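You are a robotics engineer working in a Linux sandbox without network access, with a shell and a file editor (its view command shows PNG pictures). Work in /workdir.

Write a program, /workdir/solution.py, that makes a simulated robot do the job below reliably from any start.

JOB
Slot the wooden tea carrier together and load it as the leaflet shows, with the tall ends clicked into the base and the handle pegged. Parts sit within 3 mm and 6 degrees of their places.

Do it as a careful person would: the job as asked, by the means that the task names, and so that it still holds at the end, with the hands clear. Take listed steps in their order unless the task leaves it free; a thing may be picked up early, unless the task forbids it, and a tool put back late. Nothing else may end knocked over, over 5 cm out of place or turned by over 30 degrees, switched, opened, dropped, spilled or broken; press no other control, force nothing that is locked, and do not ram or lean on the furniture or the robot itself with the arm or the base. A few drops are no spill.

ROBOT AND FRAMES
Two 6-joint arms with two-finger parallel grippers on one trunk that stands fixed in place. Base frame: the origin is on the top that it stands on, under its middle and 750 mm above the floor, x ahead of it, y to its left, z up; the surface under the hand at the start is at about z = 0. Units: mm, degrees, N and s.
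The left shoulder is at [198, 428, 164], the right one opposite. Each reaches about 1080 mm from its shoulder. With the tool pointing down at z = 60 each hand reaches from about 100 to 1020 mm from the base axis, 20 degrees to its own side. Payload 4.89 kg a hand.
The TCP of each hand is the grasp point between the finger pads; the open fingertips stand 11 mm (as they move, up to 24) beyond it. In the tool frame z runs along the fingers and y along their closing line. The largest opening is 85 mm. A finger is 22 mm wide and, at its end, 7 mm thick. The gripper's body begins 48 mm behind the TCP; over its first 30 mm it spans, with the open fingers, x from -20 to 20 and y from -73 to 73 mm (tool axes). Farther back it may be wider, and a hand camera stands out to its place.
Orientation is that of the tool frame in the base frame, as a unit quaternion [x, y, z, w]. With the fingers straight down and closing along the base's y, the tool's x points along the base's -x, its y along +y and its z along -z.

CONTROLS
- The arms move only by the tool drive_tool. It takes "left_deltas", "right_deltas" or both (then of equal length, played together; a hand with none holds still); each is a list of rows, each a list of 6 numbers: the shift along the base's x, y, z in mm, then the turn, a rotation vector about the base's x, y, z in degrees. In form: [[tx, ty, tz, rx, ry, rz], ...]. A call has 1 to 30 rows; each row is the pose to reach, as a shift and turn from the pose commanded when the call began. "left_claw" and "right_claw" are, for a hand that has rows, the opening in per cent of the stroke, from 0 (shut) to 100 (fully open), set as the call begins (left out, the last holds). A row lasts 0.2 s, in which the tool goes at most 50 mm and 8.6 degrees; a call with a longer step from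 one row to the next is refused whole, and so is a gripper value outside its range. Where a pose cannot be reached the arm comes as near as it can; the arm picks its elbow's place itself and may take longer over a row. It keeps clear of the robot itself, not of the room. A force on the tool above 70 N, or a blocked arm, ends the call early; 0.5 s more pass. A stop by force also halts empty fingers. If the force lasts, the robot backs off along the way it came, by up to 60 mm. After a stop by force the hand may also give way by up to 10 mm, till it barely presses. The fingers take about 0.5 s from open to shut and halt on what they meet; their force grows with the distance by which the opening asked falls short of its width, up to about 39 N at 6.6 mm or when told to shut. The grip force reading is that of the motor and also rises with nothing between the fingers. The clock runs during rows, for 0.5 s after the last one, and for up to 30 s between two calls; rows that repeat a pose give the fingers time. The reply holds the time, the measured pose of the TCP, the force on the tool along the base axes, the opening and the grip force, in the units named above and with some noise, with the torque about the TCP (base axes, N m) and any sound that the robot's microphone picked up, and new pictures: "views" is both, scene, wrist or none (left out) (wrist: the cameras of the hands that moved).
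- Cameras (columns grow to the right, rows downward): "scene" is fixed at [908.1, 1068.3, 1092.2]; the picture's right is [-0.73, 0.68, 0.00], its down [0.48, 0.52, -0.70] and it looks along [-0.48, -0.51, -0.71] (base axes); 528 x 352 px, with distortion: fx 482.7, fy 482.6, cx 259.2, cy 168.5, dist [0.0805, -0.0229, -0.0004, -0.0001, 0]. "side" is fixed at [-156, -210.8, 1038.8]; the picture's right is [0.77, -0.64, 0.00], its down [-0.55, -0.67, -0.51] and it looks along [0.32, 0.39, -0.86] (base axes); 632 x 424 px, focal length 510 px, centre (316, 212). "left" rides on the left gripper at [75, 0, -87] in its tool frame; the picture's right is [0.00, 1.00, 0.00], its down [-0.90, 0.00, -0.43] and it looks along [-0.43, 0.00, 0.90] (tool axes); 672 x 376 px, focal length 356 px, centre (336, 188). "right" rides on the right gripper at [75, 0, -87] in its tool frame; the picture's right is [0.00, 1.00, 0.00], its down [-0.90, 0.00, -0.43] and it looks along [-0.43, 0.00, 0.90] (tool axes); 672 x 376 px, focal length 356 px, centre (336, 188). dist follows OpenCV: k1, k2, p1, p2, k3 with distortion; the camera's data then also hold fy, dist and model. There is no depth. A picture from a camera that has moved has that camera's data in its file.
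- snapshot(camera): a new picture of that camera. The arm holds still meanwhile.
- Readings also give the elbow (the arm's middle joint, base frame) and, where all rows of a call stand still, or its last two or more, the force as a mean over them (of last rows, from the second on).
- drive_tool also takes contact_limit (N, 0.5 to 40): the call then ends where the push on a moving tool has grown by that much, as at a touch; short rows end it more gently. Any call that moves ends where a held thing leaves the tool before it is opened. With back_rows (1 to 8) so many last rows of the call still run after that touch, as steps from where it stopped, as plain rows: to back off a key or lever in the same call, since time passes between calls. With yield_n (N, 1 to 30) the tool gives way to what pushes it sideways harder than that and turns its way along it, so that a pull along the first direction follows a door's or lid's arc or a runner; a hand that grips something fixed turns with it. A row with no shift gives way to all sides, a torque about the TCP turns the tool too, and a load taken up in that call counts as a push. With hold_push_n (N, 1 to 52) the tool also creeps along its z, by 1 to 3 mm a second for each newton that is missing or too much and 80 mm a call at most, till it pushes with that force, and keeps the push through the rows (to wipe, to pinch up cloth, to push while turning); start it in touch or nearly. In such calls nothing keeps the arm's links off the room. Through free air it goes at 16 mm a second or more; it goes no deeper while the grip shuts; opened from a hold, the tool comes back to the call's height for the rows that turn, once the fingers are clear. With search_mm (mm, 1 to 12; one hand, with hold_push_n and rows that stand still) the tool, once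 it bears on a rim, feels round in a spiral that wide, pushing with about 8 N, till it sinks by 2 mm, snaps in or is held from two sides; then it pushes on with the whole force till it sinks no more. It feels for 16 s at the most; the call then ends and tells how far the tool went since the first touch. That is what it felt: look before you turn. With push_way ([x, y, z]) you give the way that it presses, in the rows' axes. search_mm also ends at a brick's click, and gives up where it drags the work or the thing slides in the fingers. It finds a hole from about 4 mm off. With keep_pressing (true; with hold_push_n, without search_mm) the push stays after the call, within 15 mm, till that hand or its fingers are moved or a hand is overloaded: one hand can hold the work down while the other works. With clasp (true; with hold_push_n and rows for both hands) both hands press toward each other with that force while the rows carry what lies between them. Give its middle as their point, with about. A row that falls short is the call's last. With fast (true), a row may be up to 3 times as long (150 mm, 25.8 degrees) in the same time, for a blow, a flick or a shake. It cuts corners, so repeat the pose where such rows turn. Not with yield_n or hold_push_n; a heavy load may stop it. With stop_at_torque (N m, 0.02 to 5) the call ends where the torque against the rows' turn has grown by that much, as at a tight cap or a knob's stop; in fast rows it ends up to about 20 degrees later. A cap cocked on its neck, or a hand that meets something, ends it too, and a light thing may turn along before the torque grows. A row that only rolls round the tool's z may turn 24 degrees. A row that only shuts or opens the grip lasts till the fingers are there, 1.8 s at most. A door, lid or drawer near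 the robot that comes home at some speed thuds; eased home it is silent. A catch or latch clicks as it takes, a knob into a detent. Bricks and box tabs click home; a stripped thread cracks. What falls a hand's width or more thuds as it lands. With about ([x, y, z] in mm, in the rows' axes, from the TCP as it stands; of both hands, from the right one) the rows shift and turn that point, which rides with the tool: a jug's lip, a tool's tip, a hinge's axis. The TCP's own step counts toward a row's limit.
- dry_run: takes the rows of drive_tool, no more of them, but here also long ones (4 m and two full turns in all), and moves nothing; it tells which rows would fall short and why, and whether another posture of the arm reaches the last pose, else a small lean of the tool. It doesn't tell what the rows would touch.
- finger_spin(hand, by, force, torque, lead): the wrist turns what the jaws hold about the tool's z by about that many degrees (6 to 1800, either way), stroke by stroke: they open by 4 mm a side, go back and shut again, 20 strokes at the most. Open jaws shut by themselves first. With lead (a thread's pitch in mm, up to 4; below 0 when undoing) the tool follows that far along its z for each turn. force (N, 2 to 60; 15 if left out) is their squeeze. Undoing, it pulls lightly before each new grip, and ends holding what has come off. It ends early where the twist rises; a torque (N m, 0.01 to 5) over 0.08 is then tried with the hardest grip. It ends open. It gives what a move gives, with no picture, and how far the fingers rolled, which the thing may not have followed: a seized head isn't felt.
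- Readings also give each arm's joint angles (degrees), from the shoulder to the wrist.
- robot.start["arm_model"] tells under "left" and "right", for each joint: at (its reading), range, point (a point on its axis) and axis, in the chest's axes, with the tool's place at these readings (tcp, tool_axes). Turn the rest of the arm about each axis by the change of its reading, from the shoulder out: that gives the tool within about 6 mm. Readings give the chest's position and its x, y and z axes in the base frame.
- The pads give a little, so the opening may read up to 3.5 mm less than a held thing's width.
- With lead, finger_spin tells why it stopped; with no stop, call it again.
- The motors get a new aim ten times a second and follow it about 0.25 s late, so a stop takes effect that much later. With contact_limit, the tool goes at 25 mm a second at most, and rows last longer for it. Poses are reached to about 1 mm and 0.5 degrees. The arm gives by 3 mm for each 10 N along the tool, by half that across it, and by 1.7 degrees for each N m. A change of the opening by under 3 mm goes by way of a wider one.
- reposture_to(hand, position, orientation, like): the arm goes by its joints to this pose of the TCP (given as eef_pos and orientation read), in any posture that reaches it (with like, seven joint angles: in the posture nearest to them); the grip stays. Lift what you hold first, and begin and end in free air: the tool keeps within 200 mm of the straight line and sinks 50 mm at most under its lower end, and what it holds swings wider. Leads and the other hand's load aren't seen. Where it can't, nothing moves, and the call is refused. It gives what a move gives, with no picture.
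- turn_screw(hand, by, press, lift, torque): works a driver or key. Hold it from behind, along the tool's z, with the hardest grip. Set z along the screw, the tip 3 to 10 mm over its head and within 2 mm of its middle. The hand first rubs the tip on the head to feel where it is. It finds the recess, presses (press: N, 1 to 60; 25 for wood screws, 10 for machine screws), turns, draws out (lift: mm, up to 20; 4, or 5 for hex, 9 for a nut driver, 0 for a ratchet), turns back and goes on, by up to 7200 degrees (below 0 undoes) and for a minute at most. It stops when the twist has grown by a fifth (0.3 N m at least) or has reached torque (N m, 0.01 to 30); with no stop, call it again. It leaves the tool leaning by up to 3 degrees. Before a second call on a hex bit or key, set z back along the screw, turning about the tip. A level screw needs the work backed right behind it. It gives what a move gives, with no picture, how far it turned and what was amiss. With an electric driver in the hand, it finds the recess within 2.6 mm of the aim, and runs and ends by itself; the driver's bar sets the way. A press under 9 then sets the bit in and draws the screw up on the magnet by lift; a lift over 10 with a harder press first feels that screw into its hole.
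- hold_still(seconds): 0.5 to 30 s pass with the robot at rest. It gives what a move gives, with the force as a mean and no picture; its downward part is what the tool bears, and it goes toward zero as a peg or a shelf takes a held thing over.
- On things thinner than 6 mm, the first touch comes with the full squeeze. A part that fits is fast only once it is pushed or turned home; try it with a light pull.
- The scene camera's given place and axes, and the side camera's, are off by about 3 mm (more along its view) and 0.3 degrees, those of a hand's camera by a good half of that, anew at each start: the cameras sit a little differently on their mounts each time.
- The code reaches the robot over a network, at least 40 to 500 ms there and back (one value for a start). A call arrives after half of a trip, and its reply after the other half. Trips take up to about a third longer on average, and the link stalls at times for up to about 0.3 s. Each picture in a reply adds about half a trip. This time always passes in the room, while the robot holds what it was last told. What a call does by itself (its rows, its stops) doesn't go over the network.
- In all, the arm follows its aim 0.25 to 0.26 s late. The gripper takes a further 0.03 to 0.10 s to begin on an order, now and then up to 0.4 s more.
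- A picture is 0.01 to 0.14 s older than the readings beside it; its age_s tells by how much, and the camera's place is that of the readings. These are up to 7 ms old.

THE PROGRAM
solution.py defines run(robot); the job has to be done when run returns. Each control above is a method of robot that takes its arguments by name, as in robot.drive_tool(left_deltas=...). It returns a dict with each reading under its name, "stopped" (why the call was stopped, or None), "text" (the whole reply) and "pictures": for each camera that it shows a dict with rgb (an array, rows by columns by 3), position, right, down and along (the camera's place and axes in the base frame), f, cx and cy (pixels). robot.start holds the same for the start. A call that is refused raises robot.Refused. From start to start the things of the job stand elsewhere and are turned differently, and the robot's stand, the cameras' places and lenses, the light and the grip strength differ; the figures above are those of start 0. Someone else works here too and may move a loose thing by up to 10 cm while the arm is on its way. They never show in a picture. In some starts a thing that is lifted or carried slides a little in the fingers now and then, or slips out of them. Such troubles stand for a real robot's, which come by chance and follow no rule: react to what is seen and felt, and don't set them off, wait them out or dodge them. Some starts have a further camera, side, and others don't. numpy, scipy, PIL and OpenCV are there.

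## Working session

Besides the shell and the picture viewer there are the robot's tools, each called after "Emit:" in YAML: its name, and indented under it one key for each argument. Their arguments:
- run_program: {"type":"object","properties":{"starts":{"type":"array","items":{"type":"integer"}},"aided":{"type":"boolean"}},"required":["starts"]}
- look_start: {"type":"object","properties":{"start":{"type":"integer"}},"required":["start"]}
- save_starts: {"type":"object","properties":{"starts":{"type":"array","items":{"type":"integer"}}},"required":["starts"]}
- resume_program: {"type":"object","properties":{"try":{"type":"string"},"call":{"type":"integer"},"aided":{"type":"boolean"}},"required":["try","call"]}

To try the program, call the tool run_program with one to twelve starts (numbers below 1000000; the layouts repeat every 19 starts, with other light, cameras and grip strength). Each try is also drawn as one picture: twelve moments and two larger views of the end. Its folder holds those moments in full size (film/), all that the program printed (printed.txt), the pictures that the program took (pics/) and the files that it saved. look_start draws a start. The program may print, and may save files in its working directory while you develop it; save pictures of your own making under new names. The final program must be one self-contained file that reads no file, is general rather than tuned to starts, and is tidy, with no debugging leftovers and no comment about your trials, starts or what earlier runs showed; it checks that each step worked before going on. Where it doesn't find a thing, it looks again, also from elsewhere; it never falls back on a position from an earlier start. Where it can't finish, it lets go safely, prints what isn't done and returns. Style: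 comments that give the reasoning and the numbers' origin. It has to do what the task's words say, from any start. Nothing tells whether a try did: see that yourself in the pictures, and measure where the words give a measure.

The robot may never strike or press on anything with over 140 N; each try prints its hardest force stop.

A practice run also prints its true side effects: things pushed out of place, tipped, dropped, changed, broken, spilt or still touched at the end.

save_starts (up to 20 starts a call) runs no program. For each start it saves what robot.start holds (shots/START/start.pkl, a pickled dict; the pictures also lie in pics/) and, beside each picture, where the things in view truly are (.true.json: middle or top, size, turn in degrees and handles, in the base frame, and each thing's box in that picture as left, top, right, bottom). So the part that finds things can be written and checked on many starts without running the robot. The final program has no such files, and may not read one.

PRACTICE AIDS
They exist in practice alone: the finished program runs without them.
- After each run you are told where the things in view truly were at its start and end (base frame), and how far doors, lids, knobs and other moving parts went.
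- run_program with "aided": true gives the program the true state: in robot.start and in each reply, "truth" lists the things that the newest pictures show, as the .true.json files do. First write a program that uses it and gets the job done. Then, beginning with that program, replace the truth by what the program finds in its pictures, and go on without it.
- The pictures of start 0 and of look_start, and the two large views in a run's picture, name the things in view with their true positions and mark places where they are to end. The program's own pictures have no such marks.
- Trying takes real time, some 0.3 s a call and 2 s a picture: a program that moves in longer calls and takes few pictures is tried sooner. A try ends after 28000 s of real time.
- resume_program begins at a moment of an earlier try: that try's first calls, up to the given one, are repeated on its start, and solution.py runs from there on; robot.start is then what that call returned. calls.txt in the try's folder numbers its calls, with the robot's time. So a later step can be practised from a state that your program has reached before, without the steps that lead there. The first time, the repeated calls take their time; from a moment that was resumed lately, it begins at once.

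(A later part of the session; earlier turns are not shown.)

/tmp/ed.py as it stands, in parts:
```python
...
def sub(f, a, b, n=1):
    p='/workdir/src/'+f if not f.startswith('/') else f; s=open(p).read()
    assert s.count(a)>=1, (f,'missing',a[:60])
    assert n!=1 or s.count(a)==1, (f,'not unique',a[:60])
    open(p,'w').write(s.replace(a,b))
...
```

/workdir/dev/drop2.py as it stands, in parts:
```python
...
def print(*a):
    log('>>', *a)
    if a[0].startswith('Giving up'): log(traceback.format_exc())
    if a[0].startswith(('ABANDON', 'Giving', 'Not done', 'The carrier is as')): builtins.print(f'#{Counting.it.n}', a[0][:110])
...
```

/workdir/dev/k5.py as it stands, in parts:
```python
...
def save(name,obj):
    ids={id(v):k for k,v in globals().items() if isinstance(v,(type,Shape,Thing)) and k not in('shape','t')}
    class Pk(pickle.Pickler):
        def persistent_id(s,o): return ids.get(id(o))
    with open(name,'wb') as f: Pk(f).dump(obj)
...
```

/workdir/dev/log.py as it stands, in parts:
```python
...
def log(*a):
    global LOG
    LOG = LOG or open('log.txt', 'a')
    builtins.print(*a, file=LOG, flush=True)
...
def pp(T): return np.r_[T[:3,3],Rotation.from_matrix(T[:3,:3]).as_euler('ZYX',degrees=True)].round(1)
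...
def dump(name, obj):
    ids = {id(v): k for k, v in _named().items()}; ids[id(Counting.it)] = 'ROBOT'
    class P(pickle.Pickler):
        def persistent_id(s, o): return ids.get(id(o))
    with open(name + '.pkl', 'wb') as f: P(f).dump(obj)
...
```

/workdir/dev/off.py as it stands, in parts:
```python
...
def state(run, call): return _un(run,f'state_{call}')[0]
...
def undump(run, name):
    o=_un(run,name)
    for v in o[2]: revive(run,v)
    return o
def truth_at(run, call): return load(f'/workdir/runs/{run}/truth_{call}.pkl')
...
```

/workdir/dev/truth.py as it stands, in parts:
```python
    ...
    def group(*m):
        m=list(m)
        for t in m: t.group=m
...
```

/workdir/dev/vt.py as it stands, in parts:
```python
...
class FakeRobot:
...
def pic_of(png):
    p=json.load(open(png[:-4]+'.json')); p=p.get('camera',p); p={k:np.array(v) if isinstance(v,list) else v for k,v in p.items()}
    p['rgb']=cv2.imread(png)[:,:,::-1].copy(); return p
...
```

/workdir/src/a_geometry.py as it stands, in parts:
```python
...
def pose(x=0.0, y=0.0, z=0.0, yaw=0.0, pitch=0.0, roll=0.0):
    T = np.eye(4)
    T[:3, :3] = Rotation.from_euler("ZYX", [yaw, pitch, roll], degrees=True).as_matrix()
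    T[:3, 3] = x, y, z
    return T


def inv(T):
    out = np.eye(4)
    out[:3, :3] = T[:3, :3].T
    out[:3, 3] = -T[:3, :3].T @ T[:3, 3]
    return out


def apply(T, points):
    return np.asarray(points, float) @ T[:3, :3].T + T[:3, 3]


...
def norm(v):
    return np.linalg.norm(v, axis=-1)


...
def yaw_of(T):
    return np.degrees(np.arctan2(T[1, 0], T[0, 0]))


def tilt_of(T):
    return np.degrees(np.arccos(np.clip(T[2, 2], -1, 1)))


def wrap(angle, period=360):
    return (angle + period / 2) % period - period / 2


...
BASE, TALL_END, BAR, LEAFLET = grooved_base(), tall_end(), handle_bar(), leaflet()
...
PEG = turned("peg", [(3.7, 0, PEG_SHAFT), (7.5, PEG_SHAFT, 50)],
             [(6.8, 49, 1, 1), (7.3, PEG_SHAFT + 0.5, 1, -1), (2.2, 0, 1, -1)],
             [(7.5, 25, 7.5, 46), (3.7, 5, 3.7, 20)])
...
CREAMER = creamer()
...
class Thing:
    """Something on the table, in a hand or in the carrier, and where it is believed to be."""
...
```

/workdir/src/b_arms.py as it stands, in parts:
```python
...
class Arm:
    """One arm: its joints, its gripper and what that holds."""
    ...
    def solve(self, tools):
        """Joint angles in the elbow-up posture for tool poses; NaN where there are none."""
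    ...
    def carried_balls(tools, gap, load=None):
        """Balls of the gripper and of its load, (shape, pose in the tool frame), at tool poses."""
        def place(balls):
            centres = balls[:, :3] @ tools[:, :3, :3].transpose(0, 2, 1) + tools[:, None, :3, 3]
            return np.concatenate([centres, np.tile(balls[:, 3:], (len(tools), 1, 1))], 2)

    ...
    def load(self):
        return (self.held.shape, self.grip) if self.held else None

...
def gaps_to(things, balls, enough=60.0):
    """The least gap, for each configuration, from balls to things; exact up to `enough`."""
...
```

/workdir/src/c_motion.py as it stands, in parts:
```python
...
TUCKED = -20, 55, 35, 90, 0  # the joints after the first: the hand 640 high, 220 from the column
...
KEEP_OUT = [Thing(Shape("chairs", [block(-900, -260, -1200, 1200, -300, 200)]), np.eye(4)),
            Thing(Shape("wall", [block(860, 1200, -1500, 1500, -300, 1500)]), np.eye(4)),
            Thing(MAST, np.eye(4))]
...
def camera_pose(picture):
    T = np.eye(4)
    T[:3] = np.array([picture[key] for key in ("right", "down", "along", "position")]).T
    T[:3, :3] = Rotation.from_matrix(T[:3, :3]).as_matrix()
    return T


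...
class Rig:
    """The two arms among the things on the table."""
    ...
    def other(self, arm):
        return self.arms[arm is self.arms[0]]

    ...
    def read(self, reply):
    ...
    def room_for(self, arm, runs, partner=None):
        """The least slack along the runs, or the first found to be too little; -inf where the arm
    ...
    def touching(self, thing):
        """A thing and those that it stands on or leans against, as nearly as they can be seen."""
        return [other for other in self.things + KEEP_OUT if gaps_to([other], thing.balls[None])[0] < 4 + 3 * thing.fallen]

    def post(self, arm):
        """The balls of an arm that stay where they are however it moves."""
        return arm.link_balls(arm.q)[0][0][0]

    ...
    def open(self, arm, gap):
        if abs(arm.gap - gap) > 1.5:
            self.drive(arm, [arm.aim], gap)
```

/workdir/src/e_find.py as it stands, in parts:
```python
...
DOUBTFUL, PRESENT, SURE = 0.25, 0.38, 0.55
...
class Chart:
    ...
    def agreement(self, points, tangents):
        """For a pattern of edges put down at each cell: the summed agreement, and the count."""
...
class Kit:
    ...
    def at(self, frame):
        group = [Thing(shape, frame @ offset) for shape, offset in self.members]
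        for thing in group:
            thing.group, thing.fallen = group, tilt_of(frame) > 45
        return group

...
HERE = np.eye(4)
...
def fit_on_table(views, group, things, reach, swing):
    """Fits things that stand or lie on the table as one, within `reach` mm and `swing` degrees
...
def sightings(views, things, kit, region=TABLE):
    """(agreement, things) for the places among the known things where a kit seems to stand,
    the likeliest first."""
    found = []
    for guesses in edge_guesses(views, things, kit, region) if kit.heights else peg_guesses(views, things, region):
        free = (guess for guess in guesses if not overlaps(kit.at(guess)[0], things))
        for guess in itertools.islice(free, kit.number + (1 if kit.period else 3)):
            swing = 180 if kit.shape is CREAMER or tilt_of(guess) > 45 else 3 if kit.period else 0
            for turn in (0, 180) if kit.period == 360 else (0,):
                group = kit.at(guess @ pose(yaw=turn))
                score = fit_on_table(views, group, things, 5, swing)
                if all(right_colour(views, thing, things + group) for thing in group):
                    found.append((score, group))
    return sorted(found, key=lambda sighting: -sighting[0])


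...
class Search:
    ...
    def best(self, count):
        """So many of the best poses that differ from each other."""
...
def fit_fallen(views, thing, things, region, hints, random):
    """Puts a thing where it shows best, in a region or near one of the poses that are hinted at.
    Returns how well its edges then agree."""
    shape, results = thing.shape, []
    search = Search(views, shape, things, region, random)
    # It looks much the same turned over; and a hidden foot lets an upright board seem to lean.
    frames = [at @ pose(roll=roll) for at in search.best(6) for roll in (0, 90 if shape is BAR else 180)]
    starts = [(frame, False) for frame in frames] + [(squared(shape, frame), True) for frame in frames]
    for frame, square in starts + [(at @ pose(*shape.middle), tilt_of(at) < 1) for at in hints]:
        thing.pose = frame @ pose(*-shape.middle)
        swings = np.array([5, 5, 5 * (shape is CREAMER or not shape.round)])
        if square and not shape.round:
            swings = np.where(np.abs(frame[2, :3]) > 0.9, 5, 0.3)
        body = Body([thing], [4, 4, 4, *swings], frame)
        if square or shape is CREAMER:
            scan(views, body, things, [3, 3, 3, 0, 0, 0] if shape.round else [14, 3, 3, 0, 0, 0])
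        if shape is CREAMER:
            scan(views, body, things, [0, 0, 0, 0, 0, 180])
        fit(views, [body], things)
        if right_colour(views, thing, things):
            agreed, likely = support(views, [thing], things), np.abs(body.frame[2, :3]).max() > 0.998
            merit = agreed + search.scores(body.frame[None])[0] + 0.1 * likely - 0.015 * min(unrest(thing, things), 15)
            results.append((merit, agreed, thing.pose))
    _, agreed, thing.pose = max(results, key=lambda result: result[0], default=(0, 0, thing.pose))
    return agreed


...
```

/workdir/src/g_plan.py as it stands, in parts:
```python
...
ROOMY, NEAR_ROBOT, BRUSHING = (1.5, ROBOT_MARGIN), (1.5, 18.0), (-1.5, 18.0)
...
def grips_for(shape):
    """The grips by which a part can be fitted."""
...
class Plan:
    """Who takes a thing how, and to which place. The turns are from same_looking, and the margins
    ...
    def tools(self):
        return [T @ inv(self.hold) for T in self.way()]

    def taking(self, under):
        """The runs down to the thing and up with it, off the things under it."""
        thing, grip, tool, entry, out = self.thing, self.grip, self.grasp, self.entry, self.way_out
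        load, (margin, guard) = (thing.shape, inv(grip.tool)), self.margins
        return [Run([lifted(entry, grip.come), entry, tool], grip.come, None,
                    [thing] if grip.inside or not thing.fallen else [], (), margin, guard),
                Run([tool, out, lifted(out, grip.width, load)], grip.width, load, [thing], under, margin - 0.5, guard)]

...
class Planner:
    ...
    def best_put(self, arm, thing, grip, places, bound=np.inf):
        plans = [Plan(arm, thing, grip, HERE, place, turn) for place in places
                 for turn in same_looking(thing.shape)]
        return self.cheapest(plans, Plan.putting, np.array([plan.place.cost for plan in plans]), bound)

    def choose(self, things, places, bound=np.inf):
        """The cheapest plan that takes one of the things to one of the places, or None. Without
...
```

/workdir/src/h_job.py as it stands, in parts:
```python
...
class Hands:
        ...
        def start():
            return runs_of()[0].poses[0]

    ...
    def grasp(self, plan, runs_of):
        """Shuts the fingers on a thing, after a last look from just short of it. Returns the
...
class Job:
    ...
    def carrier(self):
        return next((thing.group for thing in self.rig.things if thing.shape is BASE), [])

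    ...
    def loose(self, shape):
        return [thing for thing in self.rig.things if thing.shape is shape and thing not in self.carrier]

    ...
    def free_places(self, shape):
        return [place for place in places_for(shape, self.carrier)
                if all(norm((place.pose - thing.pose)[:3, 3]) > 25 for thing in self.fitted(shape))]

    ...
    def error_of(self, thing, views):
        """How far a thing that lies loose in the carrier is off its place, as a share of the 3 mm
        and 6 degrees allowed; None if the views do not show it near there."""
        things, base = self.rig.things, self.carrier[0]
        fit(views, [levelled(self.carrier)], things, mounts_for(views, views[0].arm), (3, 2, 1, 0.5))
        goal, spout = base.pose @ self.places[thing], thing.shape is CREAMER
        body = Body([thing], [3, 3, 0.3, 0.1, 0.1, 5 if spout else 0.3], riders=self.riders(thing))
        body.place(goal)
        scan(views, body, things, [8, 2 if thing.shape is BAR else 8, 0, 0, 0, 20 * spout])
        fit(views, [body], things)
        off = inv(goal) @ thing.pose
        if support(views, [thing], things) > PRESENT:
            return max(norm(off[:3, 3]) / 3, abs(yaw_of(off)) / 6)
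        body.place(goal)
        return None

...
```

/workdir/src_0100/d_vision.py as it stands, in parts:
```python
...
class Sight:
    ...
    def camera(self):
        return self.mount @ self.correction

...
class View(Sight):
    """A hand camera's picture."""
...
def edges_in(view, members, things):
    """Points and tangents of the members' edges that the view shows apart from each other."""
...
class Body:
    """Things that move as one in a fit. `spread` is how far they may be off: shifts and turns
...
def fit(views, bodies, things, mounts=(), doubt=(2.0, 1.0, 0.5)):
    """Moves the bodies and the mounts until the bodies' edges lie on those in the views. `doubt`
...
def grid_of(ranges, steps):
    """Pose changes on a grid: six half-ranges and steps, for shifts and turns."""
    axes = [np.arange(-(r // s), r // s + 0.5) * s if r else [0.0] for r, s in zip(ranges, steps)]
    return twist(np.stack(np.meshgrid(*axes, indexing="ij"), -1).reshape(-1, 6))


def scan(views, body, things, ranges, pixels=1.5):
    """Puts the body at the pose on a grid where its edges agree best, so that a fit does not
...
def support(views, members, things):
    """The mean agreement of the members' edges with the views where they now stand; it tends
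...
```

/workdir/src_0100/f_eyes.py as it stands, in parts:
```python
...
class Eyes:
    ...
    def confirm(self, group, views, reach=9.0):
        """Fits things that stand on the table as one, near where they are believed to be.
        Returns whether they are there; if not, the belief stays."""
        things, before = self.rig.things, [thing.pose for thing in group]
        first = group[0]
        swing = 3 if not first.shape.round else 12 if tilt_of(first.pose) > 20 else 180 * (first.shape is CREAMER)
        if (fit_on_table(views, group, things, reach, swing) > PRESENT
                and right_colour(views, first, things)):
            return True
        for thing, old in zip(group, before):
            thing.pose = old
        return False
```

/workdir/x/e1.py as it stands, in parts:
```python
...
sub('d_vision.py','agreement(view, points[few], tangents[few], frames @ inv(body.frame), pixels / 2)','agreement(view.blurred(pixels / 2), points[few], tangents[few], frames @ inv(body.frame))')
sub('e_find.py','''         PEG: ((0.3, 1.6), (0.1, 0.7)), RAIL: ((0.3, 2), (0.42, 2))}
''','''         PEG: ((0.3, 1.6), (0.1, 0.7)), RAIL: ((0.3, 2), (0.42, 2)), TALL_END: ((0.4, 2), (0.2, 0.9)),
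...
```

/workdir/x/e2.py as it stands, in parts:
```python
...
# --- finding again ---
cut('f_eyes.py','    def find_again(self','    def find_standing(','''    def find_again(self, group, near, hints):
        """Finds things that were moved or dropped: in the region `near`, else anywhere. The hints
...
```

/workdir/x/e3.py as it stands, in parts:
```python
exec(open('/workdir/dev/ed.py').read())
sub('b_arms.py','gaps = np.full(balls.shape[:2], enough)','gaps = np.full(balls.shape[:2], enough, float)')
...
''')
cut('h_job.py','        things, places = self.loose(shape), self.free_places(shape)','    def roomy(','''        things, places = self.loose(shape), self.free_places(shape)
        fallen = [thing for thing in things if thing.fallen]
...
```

View /workdir/runs/037_start103/film.png

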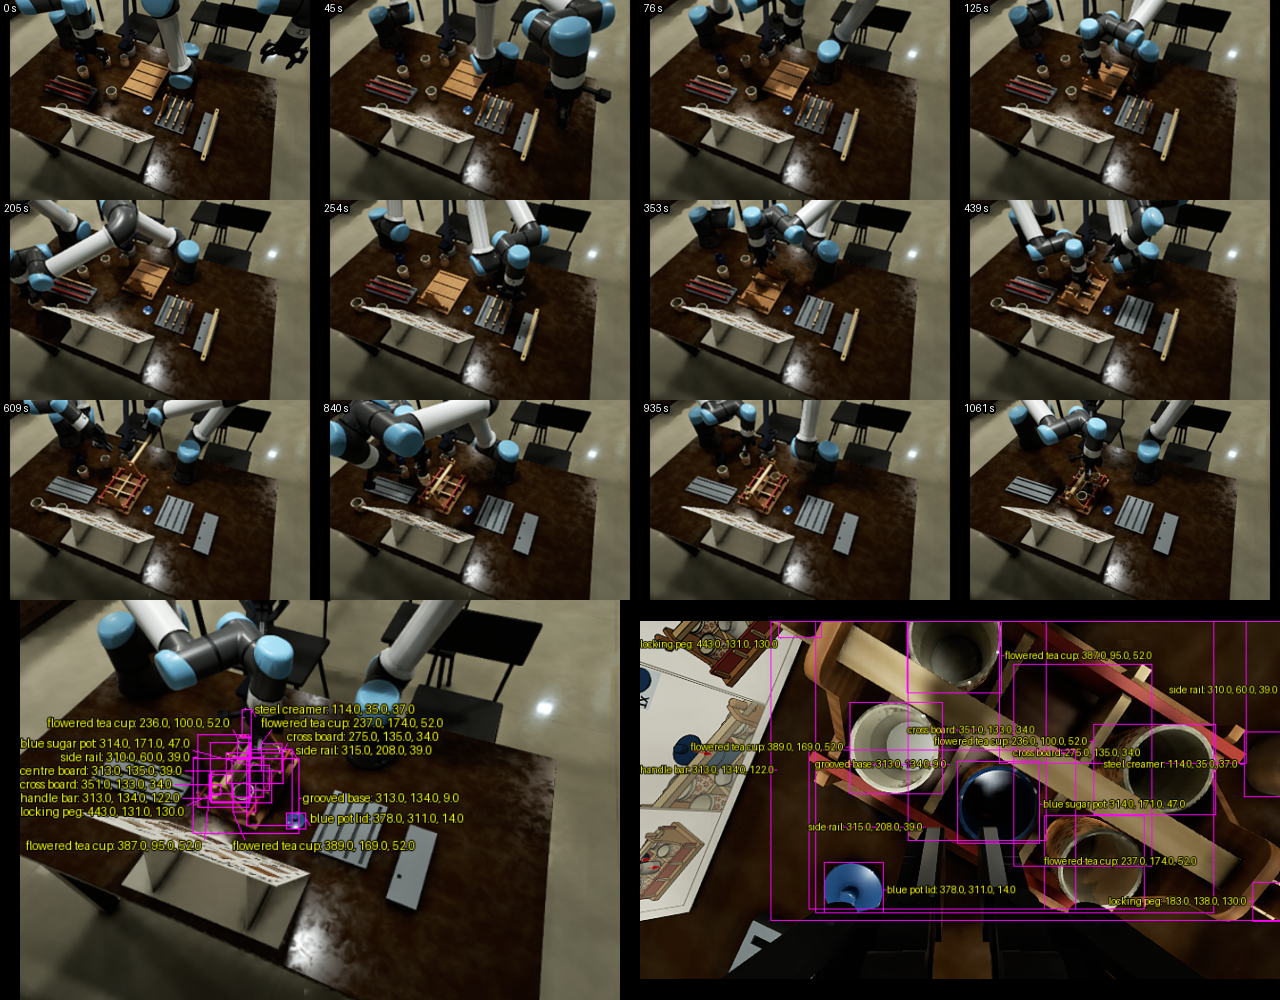

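```bash
cd /workdir; cat > /tmp/t1.py <<'E'
exec(open('/workdir/dev/off.py').read())
job=state('037_start103',623); rig,pl=job.rig,job.planner
cr,=job.loose(CREAMER); places=job.free_places(CREAMER); pl.shunned=[]
for pl.margins in (ROOMY,NEAR_ROBOT):
    t0=time.time(); p=pl.choose([cr],None); print(p and (p.arm.name,p.grip.cost,pp(p.grip.tool),p.grip.width),time.time()-t0)
for arm in rig.arms:
    print(arm.name)
    rows=[]
    for g in grips_for(CREAMER):
        plan=Plan(arm,cr,g,HERE,margins=pl.margins)
        r=rig.room_for(arm,plan.taking(rig.touching(cr)),rig.post(rig.other(arm)))
        hg=gaps_to([t for t in rig.things+KEEP_OUT if t is not cr],Arm.carried_balls(plan.grasp[None],g.come)[0])[0]
        rows.append((r,g,hg))
    for r,g,hg in sorted(rows,key=lambda r:-r[0])[:6]: print('  ',round(g.cost),pp(g.tool),'take',round(r,1),'hand gap',round(hg,1),pl.best_put(arm,cr,g,places)[0])
E
python3 /tmp/t1.py; sed -n 150,262p src/a_geometry.py
```

```text
('left', 0, array([  1.65,  -2.85,  72.3 , 120.  , -15.  , 180.  ]), 43) 4.855576515197754
('left', 0, array([  1.65,  -2.85,  72.3 , 120.  , -15.  , 180.  ]), 43) 1.549504041671753
left
   29 [ -5.32  -5.14  77.32  44.   -30.   180.  ] take -0.2 hand gap 6.6 inf
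   29 [  -5.32   -5.14   77.32 -136.     30.   -180.  ] take -0.2 hand gap 6.6 inf
   29 [  5.32  -5.14  77.32 136.   -30.   180.  ] take -1.7 hand gap 4.1 inf
   21 [  2.57  -2.48  76.84 136.   -15.   180.  ] take -1.8 hand gap 8.5 inf
   39 [  -5.46   -5.27   76.15 -136.     45.    180.  ] take -1.8 hand gap 4.7 inf
   39 [ -5.46  -5.27  76.15  44.   -45.   180.  ] take -1.8 hand gap 4.7 inf
right
   29 [ -5.32  -5.14  77.32  44.   -30.   180.  ] take -0.2 hand gap 6.6 inf
   29 [  -5.32   -5.14   77.32 -136.     30.   -180.  ] take -0.2 hand gap 6.6 inf
   29 [  5.32  -5.14  77.32 136.   -30.   180.  ] take -1.7 hand gap 4.1 inf
   21 [  2.57  -2.48  76.84 136.   -15.   180.  ] take -1.8 hand gap 8.5 inf
   39 [ -5.46  -5.27  76.15  44.   -45.   180.  ] take -1.8 hand gap 4.7 inf
   39 [  -5.46   -5.27   76.15 -136.     45.    180.  ] take -1.8 hand gap 4.7 inf

class Solid:
    """A convex outline drawn out along one axis from low to high."""

    def __init__(self, outline, axis, low, high):
        outline = np.array(outline, float)
        sides = outward_normals(outline)
        self.normals = np.vstack([lift_outline(sides, axis, 0), np.eye(3)[axis], -np.eye(3)[axis]])
        self.offsets = np.r_[np.sum(sides * outline, 1), high, -low]
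        self.corners = np.vstack([lift_outline(outline, axis, level) for level in (low, high)])

    def distance(self, points):
        heights = points @ self.normals.T - self.offsets
        side, cap = heights[..., :-2].max(-1), heights[..., -2:].max(-1)
        outside = np.hypot(np.maximum(side, 0), np.maximum(cap, 0))
        return outside + np.minimum(np.maximum(side, cap), 0)

    def hides(self, eye, points, grow):
        """Whether the solid, grown all round, stands between the eye and each point."""
        room = self.offsets + grow - self.normals @ eye
        rate = (points - eye) @ self.normals.T
        rate[np.abs(rate) < 1e-9] = 1e-9
        reach = room / rate
        enter = np.where(rate < 0, reach, 0).max(1)
        leave = np.where(rate > 0, reach, 1).min(1)
        return np.maximum(enter, 0) < np.minimum(leave, 1)


def block(x0, x1, y0, y1, z0, z1):
    return Solid([(x0, y0), (x1, y0), (x1, y1), (x0, y1)], 2, z0, z1)


def drum(radius, z0, z1):
    angles = np.radians(np.arange(0, 360, 22.5))
    return Solid(radius * np.c_[np.cos(angles), np.sin(angles)], 2, z0, z1)


def mirrored(half):
    """An outline that is symmetric about its second axis, from its right half."""
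    return list(half) + [(-a, b) for a, b in reversed(half)]


def outline_edges(outline, axis, low, high, hole=False):
    """Edges of a drawn-out outline as (start, end, one face's normal, the other's)."""
    outline = np.array(outline, float)
    sides = lift_outline(outward_normals(outline), axis, 0) * (-1 if hole else 1)
    lower, upper = (lift_outline(outline, axis, level) for level in (low, high))
    cap, edges = np.eye(3)[axis], []
    for i in range(len(outline)):
        j = (i + 1) % len(outline)
        edges += [(lower[i], lower[j], sides[i], -cap), (upper[i], upper[j], sides[i], cap)]
        if sides[i] @ sides[j] < 0.8:
            edges.append((lower[j], upper[j], sides[i], sides[j]))
    return edges


class Shape:
    """A thing's form in its own frame, whose origin is the middle of its foot.

    edges are straight; rings are (x, radius, z, +1 for an outer or -1 for an inner rim, +1 if
    the flat face looks up); walls are (radius, z, radius, z) of turned surfaces, which show
    only their contour.
    """

    def __init__(self, name, solids, balls=(), edges=(), rings=(), walls=(), pitch=4.0):
        self.name, self.solids, self.walls = name, solids, walls
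        self.balls = np.array(balls, float).reshape(-1, 4)
        self.corners = np.vstack([solid.corners for solid in solids])
        self.low, self.high = self.corners.min(0), self.corners.max(0)
        self.middle, self.radius = (self.low + self.high) / 2, norm(self.high - self.low) / 2
        self.box = np.array(list(itertools.product(*zip(self.low, self.high))))  # odd ones on top
        self.round = len(walls) > 0
        rows = []  # point, tangent, two normals, number of the edge
        for number, (start, end, first, second) in enumerate(edges):
            start, end = np.array(start, float), np.array(end, float)
            length = norm(end - start)
            along = (end - start) / length
            if length >= 5:  # shorter edges drown in the blur of their corners
                spacing = pitch if length > 20 else 1.5
                rows += [np.r_[point, along, first, second, number]
                         for point in beads(start + 2 * along, end - 2 * along, spacing)]
        for number, (x, radius, z, outer, up) in enumerate(rings, len(edges)):
            for a in np.linspace(0, 2 * np.pi, int(np.clip(2.5 * radius, 20, 56)), False):
                out = np.array([np.cos(a), np.sin(a), 0])
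                rows.append(np.r_[radius * out + (x, 0, z), np.cross(Z, out), outer * out, up * Z,
                                  number])
        self.samples = np.array(rows).reshape(-1, 13)

    def distance(self, points):
        return np.min([solid.distance(points) for solid in self.solids], 0)

    def edges_seen_from(self, eye):
        """Points, tangents and edge numbers of the edges that face the eye (own frame)."""
        s = self.samples
        sight = unit(eye - s[:, :3])
        s = s[np.maximum(np.sum(sight * s[:, 6:9], 1), np.sum(sight * s[:, 9:12], 1)) > 0.05]
        parts = [s[:, [0, 1, 2, 3, 4, 5, 12]]]
        away, heading = max(norm(eye[:2]), 1e-6), np.arctan2(eye[1], eye[0])
        for number, (r0, z0, r1, z1) in enumerate(self.walls):
            # The contour lies where the wall's normal is square to the line of sight.
            slope = (r1 - r0) / (z1 - z0)
            cosine = (r0 + slope * (eye[2] - z0)) / away
            for side in (-1, 1) if abs(cosine) < 0.95 else ():
                a = heading + side * np.arccos(cosine)
                ends = [np.array([r * np.cos(a), r * np.sin(a), z]) for r, z in ((r0, z0), (r1, z1))]
                points = beads(*ends, 2.5)
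                tail = np.r_[unit(ends[1] - ends[0]), -3 * number - side - 2]
                parts.append(np.c_[points, np.tile(tail, (len(points), 1))])
        s = np.vstack(parts)
        return s[:, :3], s[:, 3:6], s[:, 6]


def balls_along(path, radius, spacing):
```

```bash
cd /workdir; for n in $(seq 101 112); do echo -n "$n: "; grep -h "found creamer\|GRASP creamer\|confirm creamer" runs/037_start$n/log.txt | grep -v "^$" | sed -E 's/ +/ /g; s/left grip.*|right grip.*//; s/confirm creamer/c/; s/(found|GRASP) creamer/\1/' | head -5 | tr '\n' '|' | cut -c1-230; echo; done; ls runs/037_start106/pics | sed -n 5,10p; cat runs/037_start106/pics/$(ls runs/037_start106/pics | grep true | sed -n 8p) | head -c 600
```

```text
101:  c True [ 2.8 1.7 -3.9] 0.69| found [ 126. -278.1 0. -16. -0. -0. ]|GRASP [ 126. -278.1 0. -16. -0. -0. ] | c True [-0.3 -0.5 -1. ] 0.7| c True [-0.7 0.2 0.1] 0.57|

102:  found [ 114.3 -203.5 -0. 51. 0. 0. ]|GRASP [ 114.3 -203.5 -0. 51. 0. 0. ] | c True [ 1.9 -0. -0.2] 0.63| c True [-0.1 -0.3 -4.2] 0.52|GRASP [ 257.1 186.7 17.9 -176.1 -0. 0. ] |

103:  found [113.4 34.5 0. 100.5 0. -0. ]|

104:  c True [ 0.1 0.8 -166.9] 0.51| found [ 231.7 -230.1 0. -165.5 -0. -0. ]|GRASP [ 231.7 -230.1 0. -165.5 -0. -0. ] | c True [ 0.5 0.4 -109.1] 0.58| c True [-0.4 -0.6 0.5] 0.59|

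105:  found [ 142.8 -209.1 0. 14.1 -0. -0. ]|GRASP [ 142.8 -209.1 0. 14.1 -0. -0. ] | c True [-1.6 -1.4 -1. ] 0.64| c True [-0.5 0.3 -1.4] 0.54|

106:  found [ 117.2 -275.7 0. 66.7 0. -0. ]|GRASP [ 117.2 -275.7 0. 66.7 0. -0. ] | c True [ 0.3 -0.5 -0.6] 0.55| c False [0. 0. 0.] -0.0| c True [ -0.7 0.2 -24.9] 0.54|

107:  found [ 76.5 -194.8 0. -59. -0. -0. ]|GRASP [ 76.5 -194.8 0. -59. -0. -0. ] | c True [0.1 1.3 1.4] 0.67| c True [-0.7 0. 6.7] 0.44|GRASP [311.3 212.3 18.6 174.2 -0. -0. ] |

108:  found [ 235.9 -395.5 0. 5.7 0. 0. ]|GRASP [ 235.9 -395.5 0. 5.7 0. 0. ] | c True [-0. -0.2 -0.4] 0.69| c True [-0.5 -0.2 -0. ] 0.58|GRASP [290.2 54.8 18.6 -92.4 0.1 0. ] |

109:  found [ 88.4 -263.5 0. -152.3 -0. 0. ]|GRASP [ 88.4 -263.5 0. -152.3 -0. 0. ] |GRASP [ 88.4 -263.5 0. -152.3 -0. 0. ] | c True [0.9 0.7 1.1] 0.6| c True [-0. -0.2 -0.7] 0.53|

110:  found [85.1 86.8 0. 12.8 -0. -0. ]|GRASP [85.1 86.8 0. 12.8 -0. -0. ] | c True [2.1 0.2 1. ] 0.72| c True [-0.2 -0.4 0.3] 0.54|GRASP [261. 198.8 18.8 179.2 0.1 0.1] |

111:  found [ 244.2 -136. 0. 136.6 0. -0. ]|GRASP [ 244.2 -136. 0. 136.6 0. -0. ] | c True [ 0.3 -0.3 0. ] 0.62| c True [-0.1 0.1 -0.5] 0.6|

112:  found [ 273.6 -495.3 -0. 38. -0. -0. ]|GRASP [ 273.6 -495.3 -0. 38. -0. -0. ] | c True [-0.4 0.6 1.5] 0.68| c True [ 0.1 -0.4 -0.2] 0.57|GRASP [324.7 43.3 18.3 115.1 -0. -0.1] |

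000_scene.json
000_scene.png
000_side.json
000_side.png
005_right.json
005_right.pngcat: runs/037_start106/pics/: Is a directory
```

```bash
cd /workdir; cat > dev/b6a.py <<'E'
"collects views of a standing creamer on the table, with the truth"
exec(open('/workdir/dev/off.py').read())
import multiprocessing as mp
def one(run):
    calls=[int(l.split()[0][1:]) for l in open(f'/workdir/runs/{run}/log.txt') if l.startswith('   #') and ' snap ' in l]
    files=sorted((f for f in glob.glob(f'/workdir/runs/{run}/pics/*.png') if not f.split('/')[-1].startswith('000')),key=lambda f:int(f.split('/')[-1].split('_')[0]))
    if len(files)!=len(calls): print(run,len(files),len(calls)); return []
    out=[]
    for c,f in zip(calls,files):
        p=f'/workdir/runs/{run}/truth_{c}.pkl'
        ts=[t for t in (load(p) if os.path.exists(p) else []) if 'creamer' in t['name']]
        if not ts or abs(ts[0]['centre'][2]-37)>1 or ts[0]['tilt']>1: continue
        j=json.load(open(f[:-4]+'.json')); j=j.get('camera',j); d=np.array(ts[0]['centre'])+(0,0,37)-j['position']
        a=np.array([d@j[k] for k in ('right','down','along')]); u,v=356*a[:2]/a[2]
        if norm(d)<470 and a[2]>0 and abs(u)<290 and -150<v<(60 if abs(u)<150 else 110): out.append((run,f,ts[0]['centre'],ts[0]['yaw']-90,norm(d),np.degrees(np.arcsin(-d[2]/norm(d)))))
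    return out
runs=[r.split('/')[-1] for r in sorted(glob.glob('/workdir/runs/03[347]*'))]
with mp.Pool(2) as p: R=sum(p.map(one,runs,1),[])
pickle.dump(R,open('/workdir/dev/cases6.pkl','wb')); print(len(R), np.histogram([r[4] for r in R],[0,150,250,350,470])[0])
E
python3 dev/b6a.py; cat > dev/b6.py <<'E'
"b6.py [patch.py]: the creamer's yaw from single views on the table, begun at a random yaw; and in the carrier"
exec(open('/workdir/dev/off.py').read())
import multiprocessing as mp
cv2.setNumThreads(1)
for a in sys.argv[1:]:
    if a.endswith('.py'): exec(open(a).read())
RIG={}
def view(run,f):
    n=int(run.split('start')[1])%19
    if n not in RIG: rb=FakeRobot(n); RIG[n]=rb,Rig(rb)
    rb,rig=RIG[n]; arm=[a for a in rig.arms if a.name in f.split('/')[-1]][0]; o=rig.other(arm)
    o.q=np.r_[0 if 0 else (120 if o.name=='left' else -120),TUCKED]; o.tool=o.tools(o.q)[0] if o.tools(o.q).ndim==3 else o.tools(o.q)
    p=dict(rb.start['pictures'][arm.name]); p.update(pic_of(f)); arm.tool=camera_pose(p)@inv(arm.lens); arm.q=arm.solve(arm.tool)[0]; arm.gap=61
    return View(arm,o,p)
def one(k):
    run,f,c,yaw,d,down=R[k]; v=view(run,f); r=np.random.default_rng(k); t=Thing(CREAMER,pose(c[0],c[1],0,yaw))
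    fit_on_table([v],[t],[],5,0); s0=support([v],[t],[]); at=t.pose
    t.pose=pose(*(at[:2,3]+r.uniform(-3,3,2)),0,r.uniform(-180,180)); t0=time.process_time()
    s=fit_on_table([v],[t],[],9,180)
    return d,down,s0,s,wrap(yaw_of(t.pose)-yaw),time.process_time()-t0
def err(f):
    run,name=f.split('/')[-2],f.split('/')[-1][:-4]; job,thing,views=undump(run,name); r=np.random.default_rng(len(f)+int(name[1:4]))
    ts=[t for v in views for t in (truth_at(run,v.call) if os.path.exists(f'/workdir/runs/{run}/truth_{v.call}.pkl') else [])]
    c=[t for t in ts if 'creamer' in t['name']]; b=[t for t in ts if t['name']=='grooved base']
    if not c or not b: return None
    job.places[thing]=job.places[thing]@pose(yaw=r.uniform(-50,50)*(r.random()<0.5))
    e=job.error_of(thing,views); base=job.carrier[0]
    d=(apply(thing.pose,(0,0,37))-base.middle)-(np.array(c[-1]['centre'])-b[-1]['centre'])
    return [*(thing.pose[:3,:3].T@d)[:2],wrap(yaw_of(thing.pose)-yaw_of(base.pose)-90-(c[-1]['yaw']-b[-1]['yaw']),180),support(views,[thing],job.rig.things),e is None,f]
R=load('/workdir/dev/cases6.pkl')
with mp.Pool(2) as p:
    if 'err' not in sys.argv:
        S=np.array(p.map(one,range(len(R)),8)); np.save('/tmp/b6.npy',S); ok=S[:,2]>PRESENT
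        for lo,hi in ((0,150),(150,250),(250,350),(350,470)):
            m=ok&(S[:,0]>lo)&(S[:,0]<hi); e=np.abs(S[m,4]); print(lo,hi,m.sum(),'>6',(e>6).sum(),'>15',(e>15).sum(),'rms of rest',np.sqrt(np.mean(e[e<6]**2)).round(2),'sup',S[m,3].mean().round(2),'cpu',S[m,5].mean().round(2))
    if 'table' not in sys.argv:
        F=[e for e in p.map(err,sorted(glob.glob('/workdir/runs/03[347]*/c*_cre.pkl')),1) if e]; E=np.array([e[:5] for e in F],float); g=E[:,4]==0
        print(len(E),'None',(~g).sum(),'sd',E[g].std(0)[:3],'mean',E[g].mean(0)[:4],'yaw>3',(np.abs(E[g,2])>3).sum(),'>6',(np.abs(E[g,2])>6).sum())
        if 'all' in sys.argv: [print(e[5][14:],np.round(e[:4],1),e[4]) for e in F if e[4] or abs(e[2])>3]
E
time python3 dev/b6.py
```

```text
033_start66 221 223
033_start68 199 201
033_start70 218 220
033_start72 217 219
033_start74 170 172
033_start76 205 207
034_start78 200 202
034_start80 366 368
034_start82 290 292
034_start86 163 165
034_start88 233 235
037_start106 193 195
037_start107 188 190
037_start108 194 196
037_start110 161 163
037_start111 176 178
033_start65 160 162
033_start67 168 170
033_start69 107 109
033_start71 204 206
033_start73 186 188
033_start75 256 258
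034_start77 187 189
034_start79 178 180
034_start81 233 234
034_start83 247 249
034_start85 271 273
034_start87 225 227
037_start101 209 211
037_start102 178 180
037_start103 146 148
037_start104 194 196
037_start105 185 187
037_start109 180 182
037_start112 193 195
1 [0 0 0 1]
0 150 0 >6 0 >15 0 rms of rest nan sup nan cpu nan
150 250 0 >6 0 >15 0 rms of rest nan sup nan cpu nan
250 350 0 >6 0 >15 0 rms of rest nan sup nan cpu nan
350 470 1 >6 1 >15 0 rms of rest nan sup 0.69 cpu 0.05
127 None 14 sd [ 0.58  0.51 19.98] mean [-0.05  0.01  3.76  0.53] yaw>3 28 >6 25
real	0m28.805s
user	0m53.013s
sys	0m1.563s
```

```bash
cd /workdir; cat runs/037_start110/pics/005_*.json | head -c 700; echo; grep -n snapshot runs/037_start110/calls.txt | sed -n '1,3p;$p'; ls runs/037_start110/pics | grep png | sed -n '5,8p;$p'; grep -c snapshot runs/037_start110/calls.txt; ls runs/037_start110/pics | grep png | grep -vc ^000
```

```text
{"position": [49.9, -28.5, 522.2], "right": [0.0018, 1.0, -0.0022], "down": [0.8842, -0.0006, 0.4671], "along": [0.4671, -0.0027, -0.8842], "f": 356.2, "cx": 336.0, "cy": 188.0, "age_s": 0.048}
4:4 6.5 s snapshot
6:6 10.2 s snapshot
8:8 13.0 s snapshot
722:722 1188.9 s snapshot
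005_right.png
007_left.png
010_right.png
012_right.png
779_right.png
161
161
```

```bash
cd /workdir; grep -c " snap " runs/037_start110/log.txt; grep " snap " runs/037_start110/log.txt | grep -v "snap left\|snap right" | cut -c1-200; sed -i "s/and ' snap ' in l\]/and l.split()[1]=='snap']/" dev/b6a.py; python3 dev/b6a.py;  time python3 dev/b6.py table
```

```text
163
   #64 t127 l 2 {'hold_push_n': 16, 'push_way': [0, 0, -1], 'search_mm': 3} [296.9  85.8 124.9] F [-0.6 -0.4 -0.4] gap 7.9 left joints allow a turn about the tool's z of: [210.0, -140.0] the left tool
   #94 t182 l 2 {'hold_push_n': 16, 'push_way': [0, 0, -1], 'search_mm': 3} [295.  313.8 124.8] F [-1.9  0.1  2.4] gap 8.1 left joints allow a turn about the tool's z of: [160.0, -180.0] the left tool
280 [37 75 75 93]
0 150 37 >6 19 >15 19 rms of rest 1.94 sup 0.48 cpu 0.93
150 250 71 >6 33 >15 32 rms of rest 1.41 sup 0.58 cpu 0.32
250 350 75 >6 42 >15 36 rms of rest 1.96 sup 0.6 cpu 0.15
350 470 84 >6 36 >15 32 rms of rest 2.33 sup 0.61 cpu 0.06
real	0m45.254s
user	1m21.565s
sys	0m5.072s
```

```bash
cd /workdir; cat > /tmp/p1.py <<'E'
def find_spout(views, body, things):
    start, blurred, tried = body.frame, [view.blurred(BL) for view in views], []
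    for yaw in range(0, 360, ST):
        body.place(start @ pose(yaw=yaw))
        tried.append((support(blurred, body.members, things), yaw))
    body.place(start @ pose(yaw=max(tried)[1]))
    body.prior = body.frame
def fit_on_table(views, group, things, reach, swing):
    first = group[0]
    frame = pose(*(apply(first.pose, (0, 0, 36)) if first.shape is PEG else first.middle)[:2])
    body = Body(group, [4, 4, 0, 0, 0, swing and 10], frame)
    scan(views, body, things, [reach, reach, 0, 0, 0, 0])
    for _ in range(REP):
        if PRE: fit(views, [body], things)
        find_spout(views, body, things)
    fit(views, [body], things)
    return support(views, group, things)
BL,ST,PRE,REP=eval(os.environ['V'])
E
for v in 0.5,8,1,1 1,8,1,1 1,8,0,1 1,8,1,2; do echo $v; V=$v python3 dev/b6.py table /tmp/p1.py; done
```

```text
0.5,8,1,1
0 150 37 >6 2 >15 1 rms of rest 2.31 sup 0.53 cpu 0.08
150 250 71 >6 2 >15 2 rms of rest 1.43 sup 0.62 cpu 0.07
250 350 75 >6 9 >15 7 rms of rest 1.96 sup 0.65 cpu 0.08
350 470 86 >6 25 >15 15 rms of rest 2.55 sup 0.63 cpu 0.07
1,8,1,1
0 150 37 >6 2 >15 0 rms of rest 2.21 sup 0.53 cpu 0.08
150 250 71 >6 2 >15 2 rms of rest 1.44 sup 0.62 cpu 0.07
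250 350 75 >6 9 >15 6 rms of rest 1.8 sup 0.65 cpu 0.07
350 470 86 >6 21 >15 14 rms of rest 2.48 sup 0.63 cpu 0.07
1,8,0,1
0 150 37 >6 1 >15 1 rms of rest 2.59 sup 0.53 cpu 0.07
150 250 71 >6 1 >15 1 rms of rest 1.27 sup 0.62 cpu 0.07
250 350 75 >6 8 >15 5 rms of rest 2.09 sup 0.65 cpu 0.07
350 470 84 >6 16 >15 11 rms of rest 2.52 sup 0.63 cpu 0.07
1,8,1,2
0 150 37 >6 2 >15 1 rms of rest 1.93 sup 0.53 cpu 0.14
150 250 71 >6 1 >15 1 rms of rest 1.4 sup 0.62 cpu 0.14
250 350 75 >6 10 >15 6 rms of rest 1.79 sup 0.65 cpu 0.14
350 470 86 >6 22 >15 14 rms of rest 2.67 sup 0.63 cpu 0.14
```

```bash
cd /workdir; cat > /tmp/p2.py <<'E'
def scan(views, body, things, ranges, pixels=1.5):
    middle = body.members[0].middle
    step = pixels * min(norm(view.camera[:3, 3] - middle) / view.f for view in views)
    lever = max(norm(t.middle - body.frame[:3, 3]) + 0.7 * t.shape.radius for t in body.members)
    changes = grid_of(ranges, [step] * 3 + [np.degrees(step / lever)] * 3)
    frames = body.frame @ changes
    total = np.zeros((2, len(frames)))
    for view in views:
        points, tangents, _ = edges_in(view, body.members, things)
        if len(points):
            few = np.s_[::1 + len(points) // 160]
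            total += agreement(view.blurred(pixels / 2), points[few], tangents[few], frames @ inv(body.frame))
    scores = total[0] / (total[1] + 10) - 0.03 * norm(changes[:, :3, 3]) / max(*ranges[:3], 1)
    body.place(frames[scores.argmax()])
    body.prior = body.frame
    return scores.max()
def find_spout(views, body, things):
    start, blurred, tried = body.frame, [view.blurred(BL) for view in views], []
    for yaw in range(0, 360, ST):
        body.place(start @ pose(yaw=yaw))
        if MODE==0: s=scan(views, body, things, [2,2,0,0,0,0], 1.0)
        if MODE==1: fit(views,[body],things,doubt=(1,)); s=support(blurred, body.members, things)
        if MODE==2: s=support(blurred, body.members, things)
        tried.append((s, body.frame))
    if MODE==2:
        ss=np.array([t[0] for t in tried]); tops=np.flatnonzero((ss>=np.roll(ss,1))&(ss>=np.roll(ss,-1))); tops=tops[np.argsort(-ss[tops])][:3]; t2=[]
        for k in tops:
            body.place(tried[k][1]); body.prior=body.frame; fit(views,[body],things); t2.append((support(views,body.members,things),body.frame))
        tried=t2
    body.place(max(tried,key=lambda t:t[0])[1])
    body.prior = body.frame
def fit_on_table(views, group, things, reach, swing):
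    first = group[0]
    frame = pose(*(apply(first.pose, (0, 0, 36)) if first.shape is PEG else first.middle)[:2])
    body = Body(group, [4, 4, 0, 0, 0, swing and 10], frame)
    scan(views, body, things, [reach, reach, 0, 0, 0, 0])
    find_spout(views, body, things)
    fit(views, [body], things)
    return support(views, group, things)
BL,ST,MODE=eval(os.environ['V'])
E
for v in 1,10,0 1,10,2 1.5,10,2; do echo $v; V=$v python3 dev/b6.py table /tmp/p2.py; done; python3 - <<'E'
import numpy as np,pickle
S=np.load('/tmp/b6.npy'); R=pickle.load(open('/workdir/dev/cases6.pkl','rb'))
for k in np.flatnonzero((np.abs(S[:,4])>8)&(S[:,2]>.38)): print(R[k][1][14:],S[k,:5].round(2))
E
```

```text
1,10,0
0 150 37 >6 4 >15 2 rms of rest 2.01 sup 0.53 cpu 0.08
150 250 71 >6 2 >15 2 rms of rest 1.38 sup 0.62 cpu 0.08
250 350 75 >6 8 >15 4 rms of rest 1.96 sup 0.65 cpu 0.08
350 470 84 >6 18 >15 11 rms of rest 2.79 sup 0.63 cpu 0.08
1,10,2
0 150 37 >6 4 >15 2 rms of rest 2.04 sup 0.53 cpu 0.09
150 250 71 >6 1 >15 1 rms of rest 1.45 sup 0.62 cpu 0.09
250 350 75 >6 10 >15 4 rms of rest 1.81 sup 0.65 cpu 0.09
350 470 86 >6 21 >15 15 rms of rest 2.56 sup 0.63 cpu 0.09
1.5,10,2
0 150 37 >6 2 >15 1 rms of rest 2.03 sup 0.53 cpu 0.09
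150 250 71 >6 1 >15 1 rms of rest 1.48 sup 0.62 cpu 0.09
250 350 75 >6 10 >15 5 rms of rest 1.68 sup 0.65 cpu 0.09
350 470 85 >6 20 >15 13 rms of rest 2.64 sup 0.63 cpu 0.09
033_start65/pics/287_left.png [401.13  25.47   0.44   0.45 -19.24]
033_start66/pics/802_right.png [255.73  57.97   0.67   0.68  22.61]
033_start71/pics/017_right.png [449.12  84.18   0.49   0.5  130.5 ]
033_start71/pics/723_right.png [372.95  38.62   0.69   0.68 172.98]
033_start71/pics/727_right.png [ 324.16   27.32    0.67    0.68 -173.12]
033_start71/pics/729_right.png [ 290.31    4.8     0.52    0.51 -176.58]
033_start73/pics/216_left.png [132.62  44.04   0.55   0.55  -8.81]
033_start75/pics/049_right.png [ 434.26   51.26    0.51    0.51 -110.82]
034_start77/pics/062_left.png [ 424.32   25.61    0.52    0.52 -134.13]
034_start77/pics/149_right.png [286.76  28.08   0.64   0.64   9.48]
034_start77/pics/159_right.png [286.85  28.14   0.63   0.64   8.53]
034_start77/pics/184_right.png [394.99  24.69   0.71   0.71  10.69]
034_start77/pics/195_right.png [394.99  24.74   0.73   0.73   9.78]
034_start77/pics/461_right.png [350.76  40.56   0.62   0.62  98.54]
034_start79/pics/292_left.png [ 446.42   33.36    0.48    0.51 -156.06]
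034_start79/pics/561_left.png [ 283.15   46.3     0.82    0.82 -155.97]
034_start79/pics/729_right.png [134.73  55.4    0.46   0.45 166.77]
034_start84/pics/005_right.png [456.04  78.32   0.68   0.69   9.43]
034_start86/pics/722_right.png [ 412.44   -2.35    0.64    0.71 -154.66]
034_start87/pics/819_right.png [310.83  43.33   0.42   0.42 -10.6 ]
034_start87/pics/825_right.png [272.76  75.35   0.49   0.56   9.59]
037_start103/pics/069_left.png [429.37  44.01   0.69   0.69 167.48]
037_start103/pics/120_left.png [429.99  43.89   0.69   0.69 128.  ]
037_start103/pics/189_right.png [424.04  19.11   0.57   0.57  -9.47]
037_start103/pics/197_right.png [424.03  19.14   0.52   0.52 100.63]
037_start103/pics/315_left.png [ 4.2087e+02  2.4670e+01  3.9000e-01  3.9000e-01 -7.3780e+01]
037_start103/pics/353_right.png [ 466.23   83.05    0.49    0.51 -179.25]
037_start103/pics/421_left.png [230.06  41.78   0.65   0.54 143.42]
037_start103/pics/428_left.png [268.18  49.69   0.64   0.65  60.35]
```

```bash
cd /workdir; python3 - <<'E'
exec(open('/workdir/dev/ed.py').read())
sub('e_find.py','''def fit_on_table(views, group, things, reach, swing):
    """Fits things that stand or lie on the table as one, within `reach` mm and `swing` degrees
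    of their poses, and returns how well their edges then agree."""
    first = group[0]
    frame = pose(*(apply(first.pose, (0, 0, 36)) if first.shape is PEG else first.middle)[:2])
    body = Body(group, [4, 4, 0, 0, 0, swing and 10], frame)
    scan(views, body, things, [reach, reach, 0, 0, 0, swing])
    fit(views, [body], things)
''','''def find_spout(views, body, things):
    """Spins the creamer to where it shows best. A scan would turn its contour along with it.
    Where the spout is hidden all turns do equally well, and then the belief holds."""
    start, views, scores = body.frame, [view.blurred(1) for view in views], {}
    for yaw in range(0, 360, 8):
        body.place(start @ pose(yaw=yaw))
        scores[yaw] = support(views, body.members, things) + BONUS * (yaw == 0)
    body.place(start @ pose(yaw=max(scores, key=scores.get)))
    body.prior = body.frame


BONUS = 0.02


def fit_on_table(views, group, things, reach, swing):
    """Fits things that stand or lie on the table as one, within `reach` mm and `swing` degrees
    of their poses, and returns how well their edges then agree."""
    first = group[0]
    frame = pose(*(apply(first.pose, (0, 0, 36)) if first.shape is PEG else first.middle)[:2])
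    spout = first.shape is CREAMER and not swing
    body = Body(group, [4, 4, 0, 0, 0, 10 if swing or spout else 0], frame)
    scan(views, body, things, [reach, reach, 0, 0, 0, swing])
    if spout:
        find_spout(views, body, things)
    fit(views, [body], things)
''')
sub('e_find.py','''swing = 180 if kit.shape is CREAMER or tilt_of(guess) > 45 else 3 if kit.period else 0''','''swing = 180 if tilt_of(guess) > 45 else 3 if kit.period else 0''')
sub('e_find.py','''            scan(views, body, things, [0, 0, 0, 0, 0, 180])
''','''            find_spout(views, body, things)
''')
sub('f_eyes.py','''12 if tilt_of(first.pose) > 20 else 180 * (first.shape is CREAMER)''','''12 if tilt_of(first.pose) > 20 else 0''')
sub('h_job.py','''        body.place(goal)
        scan(views, body, things, [8, 2 if thing.shape is BAR else 8, 0, 0, 0, 20 * spout])
        fit(views, [body], things)
''','''        believed = thing.pose
        body.place(goal @ pose(yaw=spout * yaw_of(inv(goal) @ believed)))
        scan(views, body, things, [8, 2 if thing.shape is BAR else 8, 0, 0, 0, 0])
        if spout:
            find_spout(views, body, things)
        fit(views, [body], things)
''')
sub('h_job.py','''        body.place(goal)
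        return None
''','''        body.place(believed)
        return None
''')
s=open('dev/b6.py').read()
s=s.replace("s=fit_on_table([v],[t],[],9,180)","s=fit_on_table([v],[t],[],9,0)").replace("r.uniform(-180,180))","yaw+r.uniform(-3,3) if 'near' in sys.argv else r.uniform(-180,180))")
s=s.replace("job.places[thing]=job.places[thing]@pose(yaw=r.uniform(-50,50)*(r.random()<0.5))","thing.pose=job.carrier[0].pose@job.places[thing]@pose(yaw=0 if 'near' in sys.argv else r.uniform(-180,180))")
s=s.replace("RIG={}","RIG={}; BONUS=float(os.environ.get('B',0.02))")
open('dev/b6.py','w').write(s)
E
./build.sh; for b in 0 0.02 0.04; do for m in near far; do echo "== $b $m"; B=$b python3 dev/b6.py $m | cut -c1-120; done; done
```

```text
3092 solution.py
== 0 near
0 150 37 >6 2 >15 0 rms of rest 2.15 sup 0.53 cpu 0.07
150 250 72 >6 2 >15 2 rms of rest 1.47 sup 0.62 cpu 0.07
250 350 74 >6 6 >15 4 rms of rest 1.95 sup 0.66 cpu 0.07
350 470 84 >6 16 >15 8 rms of rest 2.4 sup 0.64 cpu 0.07
127 None 7 sd [ 0.55  0.47 13.2 ] mean [-0.04  0.03 -0.89  0.54] yaw>3 5 >6 3
== 0 far
0 150 37 >6 2 >15 1 rms of rest 2.4 sup 0.53 cpu 0.07
150 250 72 >6 2 >15 2 rms of rest 1.24 sup 0.62 cpu 0.07
250 350 74 >6 8 >15 4 rms of rest 2.06 sup 0.65 cpu 0.07
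350 470 84 >6 15 >15 11 rms of rest 2.61 sup 0.63 cpu 0.07
127 None 8 sd [ 0.55  0.49 18.18] mean [-0.06  0.01 -1.79  0.54] yaw>3 12 >6 6
== 0.02 near
0 150 37 >6 1 >15 0 rms of rest 2.22 sup 0.53 cpu 0.06
150 250 71 >6 1 >15 1 rms of rest 1.19 sup 0.62 cpu 0.06
250 350 74 >6 2 >15 0 rms of rest 1.92 sup 0.66 cpu 0.06
350 470 84 >6 7 >15 4 rms of rest 2.0 sup 0.64 cpu 0.06
127 None 7 sd [0.55 0.47 7.77] mean [-0.04  0.03 -0.94  0.54] yaw>3 2 >6 1
== 0.02 far
0 150 37 >6 2 >15 1 rms of rest 2.4 sup 0.53 cpu 0.06
150 250 71 >6 2 >15 2 rms of rest 1.25 sup 0.62 cpu 0.06
250 350 74 >6 8 >15 3 rms of rest 2.07 sup 0.65 cpu 0.06
350 470 84 >6 19 >15 14 rms of rest 2.62 sup 0.63 cpu 0.06
127 None 8 sd [ 0.56  0.5  19.59] mean [-0.07  0.   -1.32  0.54] yaw>3 15 >6 8
== 0.04 near
0 150 37 >6 1 >15 0 rms of rest 2.22 sup 0.53 cpu 0.06
150 250 71 >6 1 >15 0 rms of rest 1.19 sup 0.62 cpu 0.06
250 350 74 >6 2 >15 0 rms of rest 1.96 sup 0.66 cpu 0.06
350 470 84 >6 4 >15 0 rms of rest 2.02 sup 0.64 cpu 0.06
127 None 7 sd [0.55 0.47 1.86] mean [-0.04  0.02  0.04  0.54] yaw>3 5 >6 3
== 0.04 far
0 150 37 >6 3 >15 2 rms of rest 2.43 sup 0.53 cpu 0.06
150 250 71 >6 4 >15 4 rms of rest 1.27 sup 0.62 cpu 0.06
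250 350 74 >6 10 >15 6 rms of rest 2.01 sup 0.65 cpu 0.06
350 470 84 >6 25 >15 20 rms of rest 2.59 sup 0.63 cpu 0.06
127 None 9 sd [ 0.57  0.5  21.22] mean [-0.06  0.03  0.92  0.54] yaw>3 22 >6 16
```

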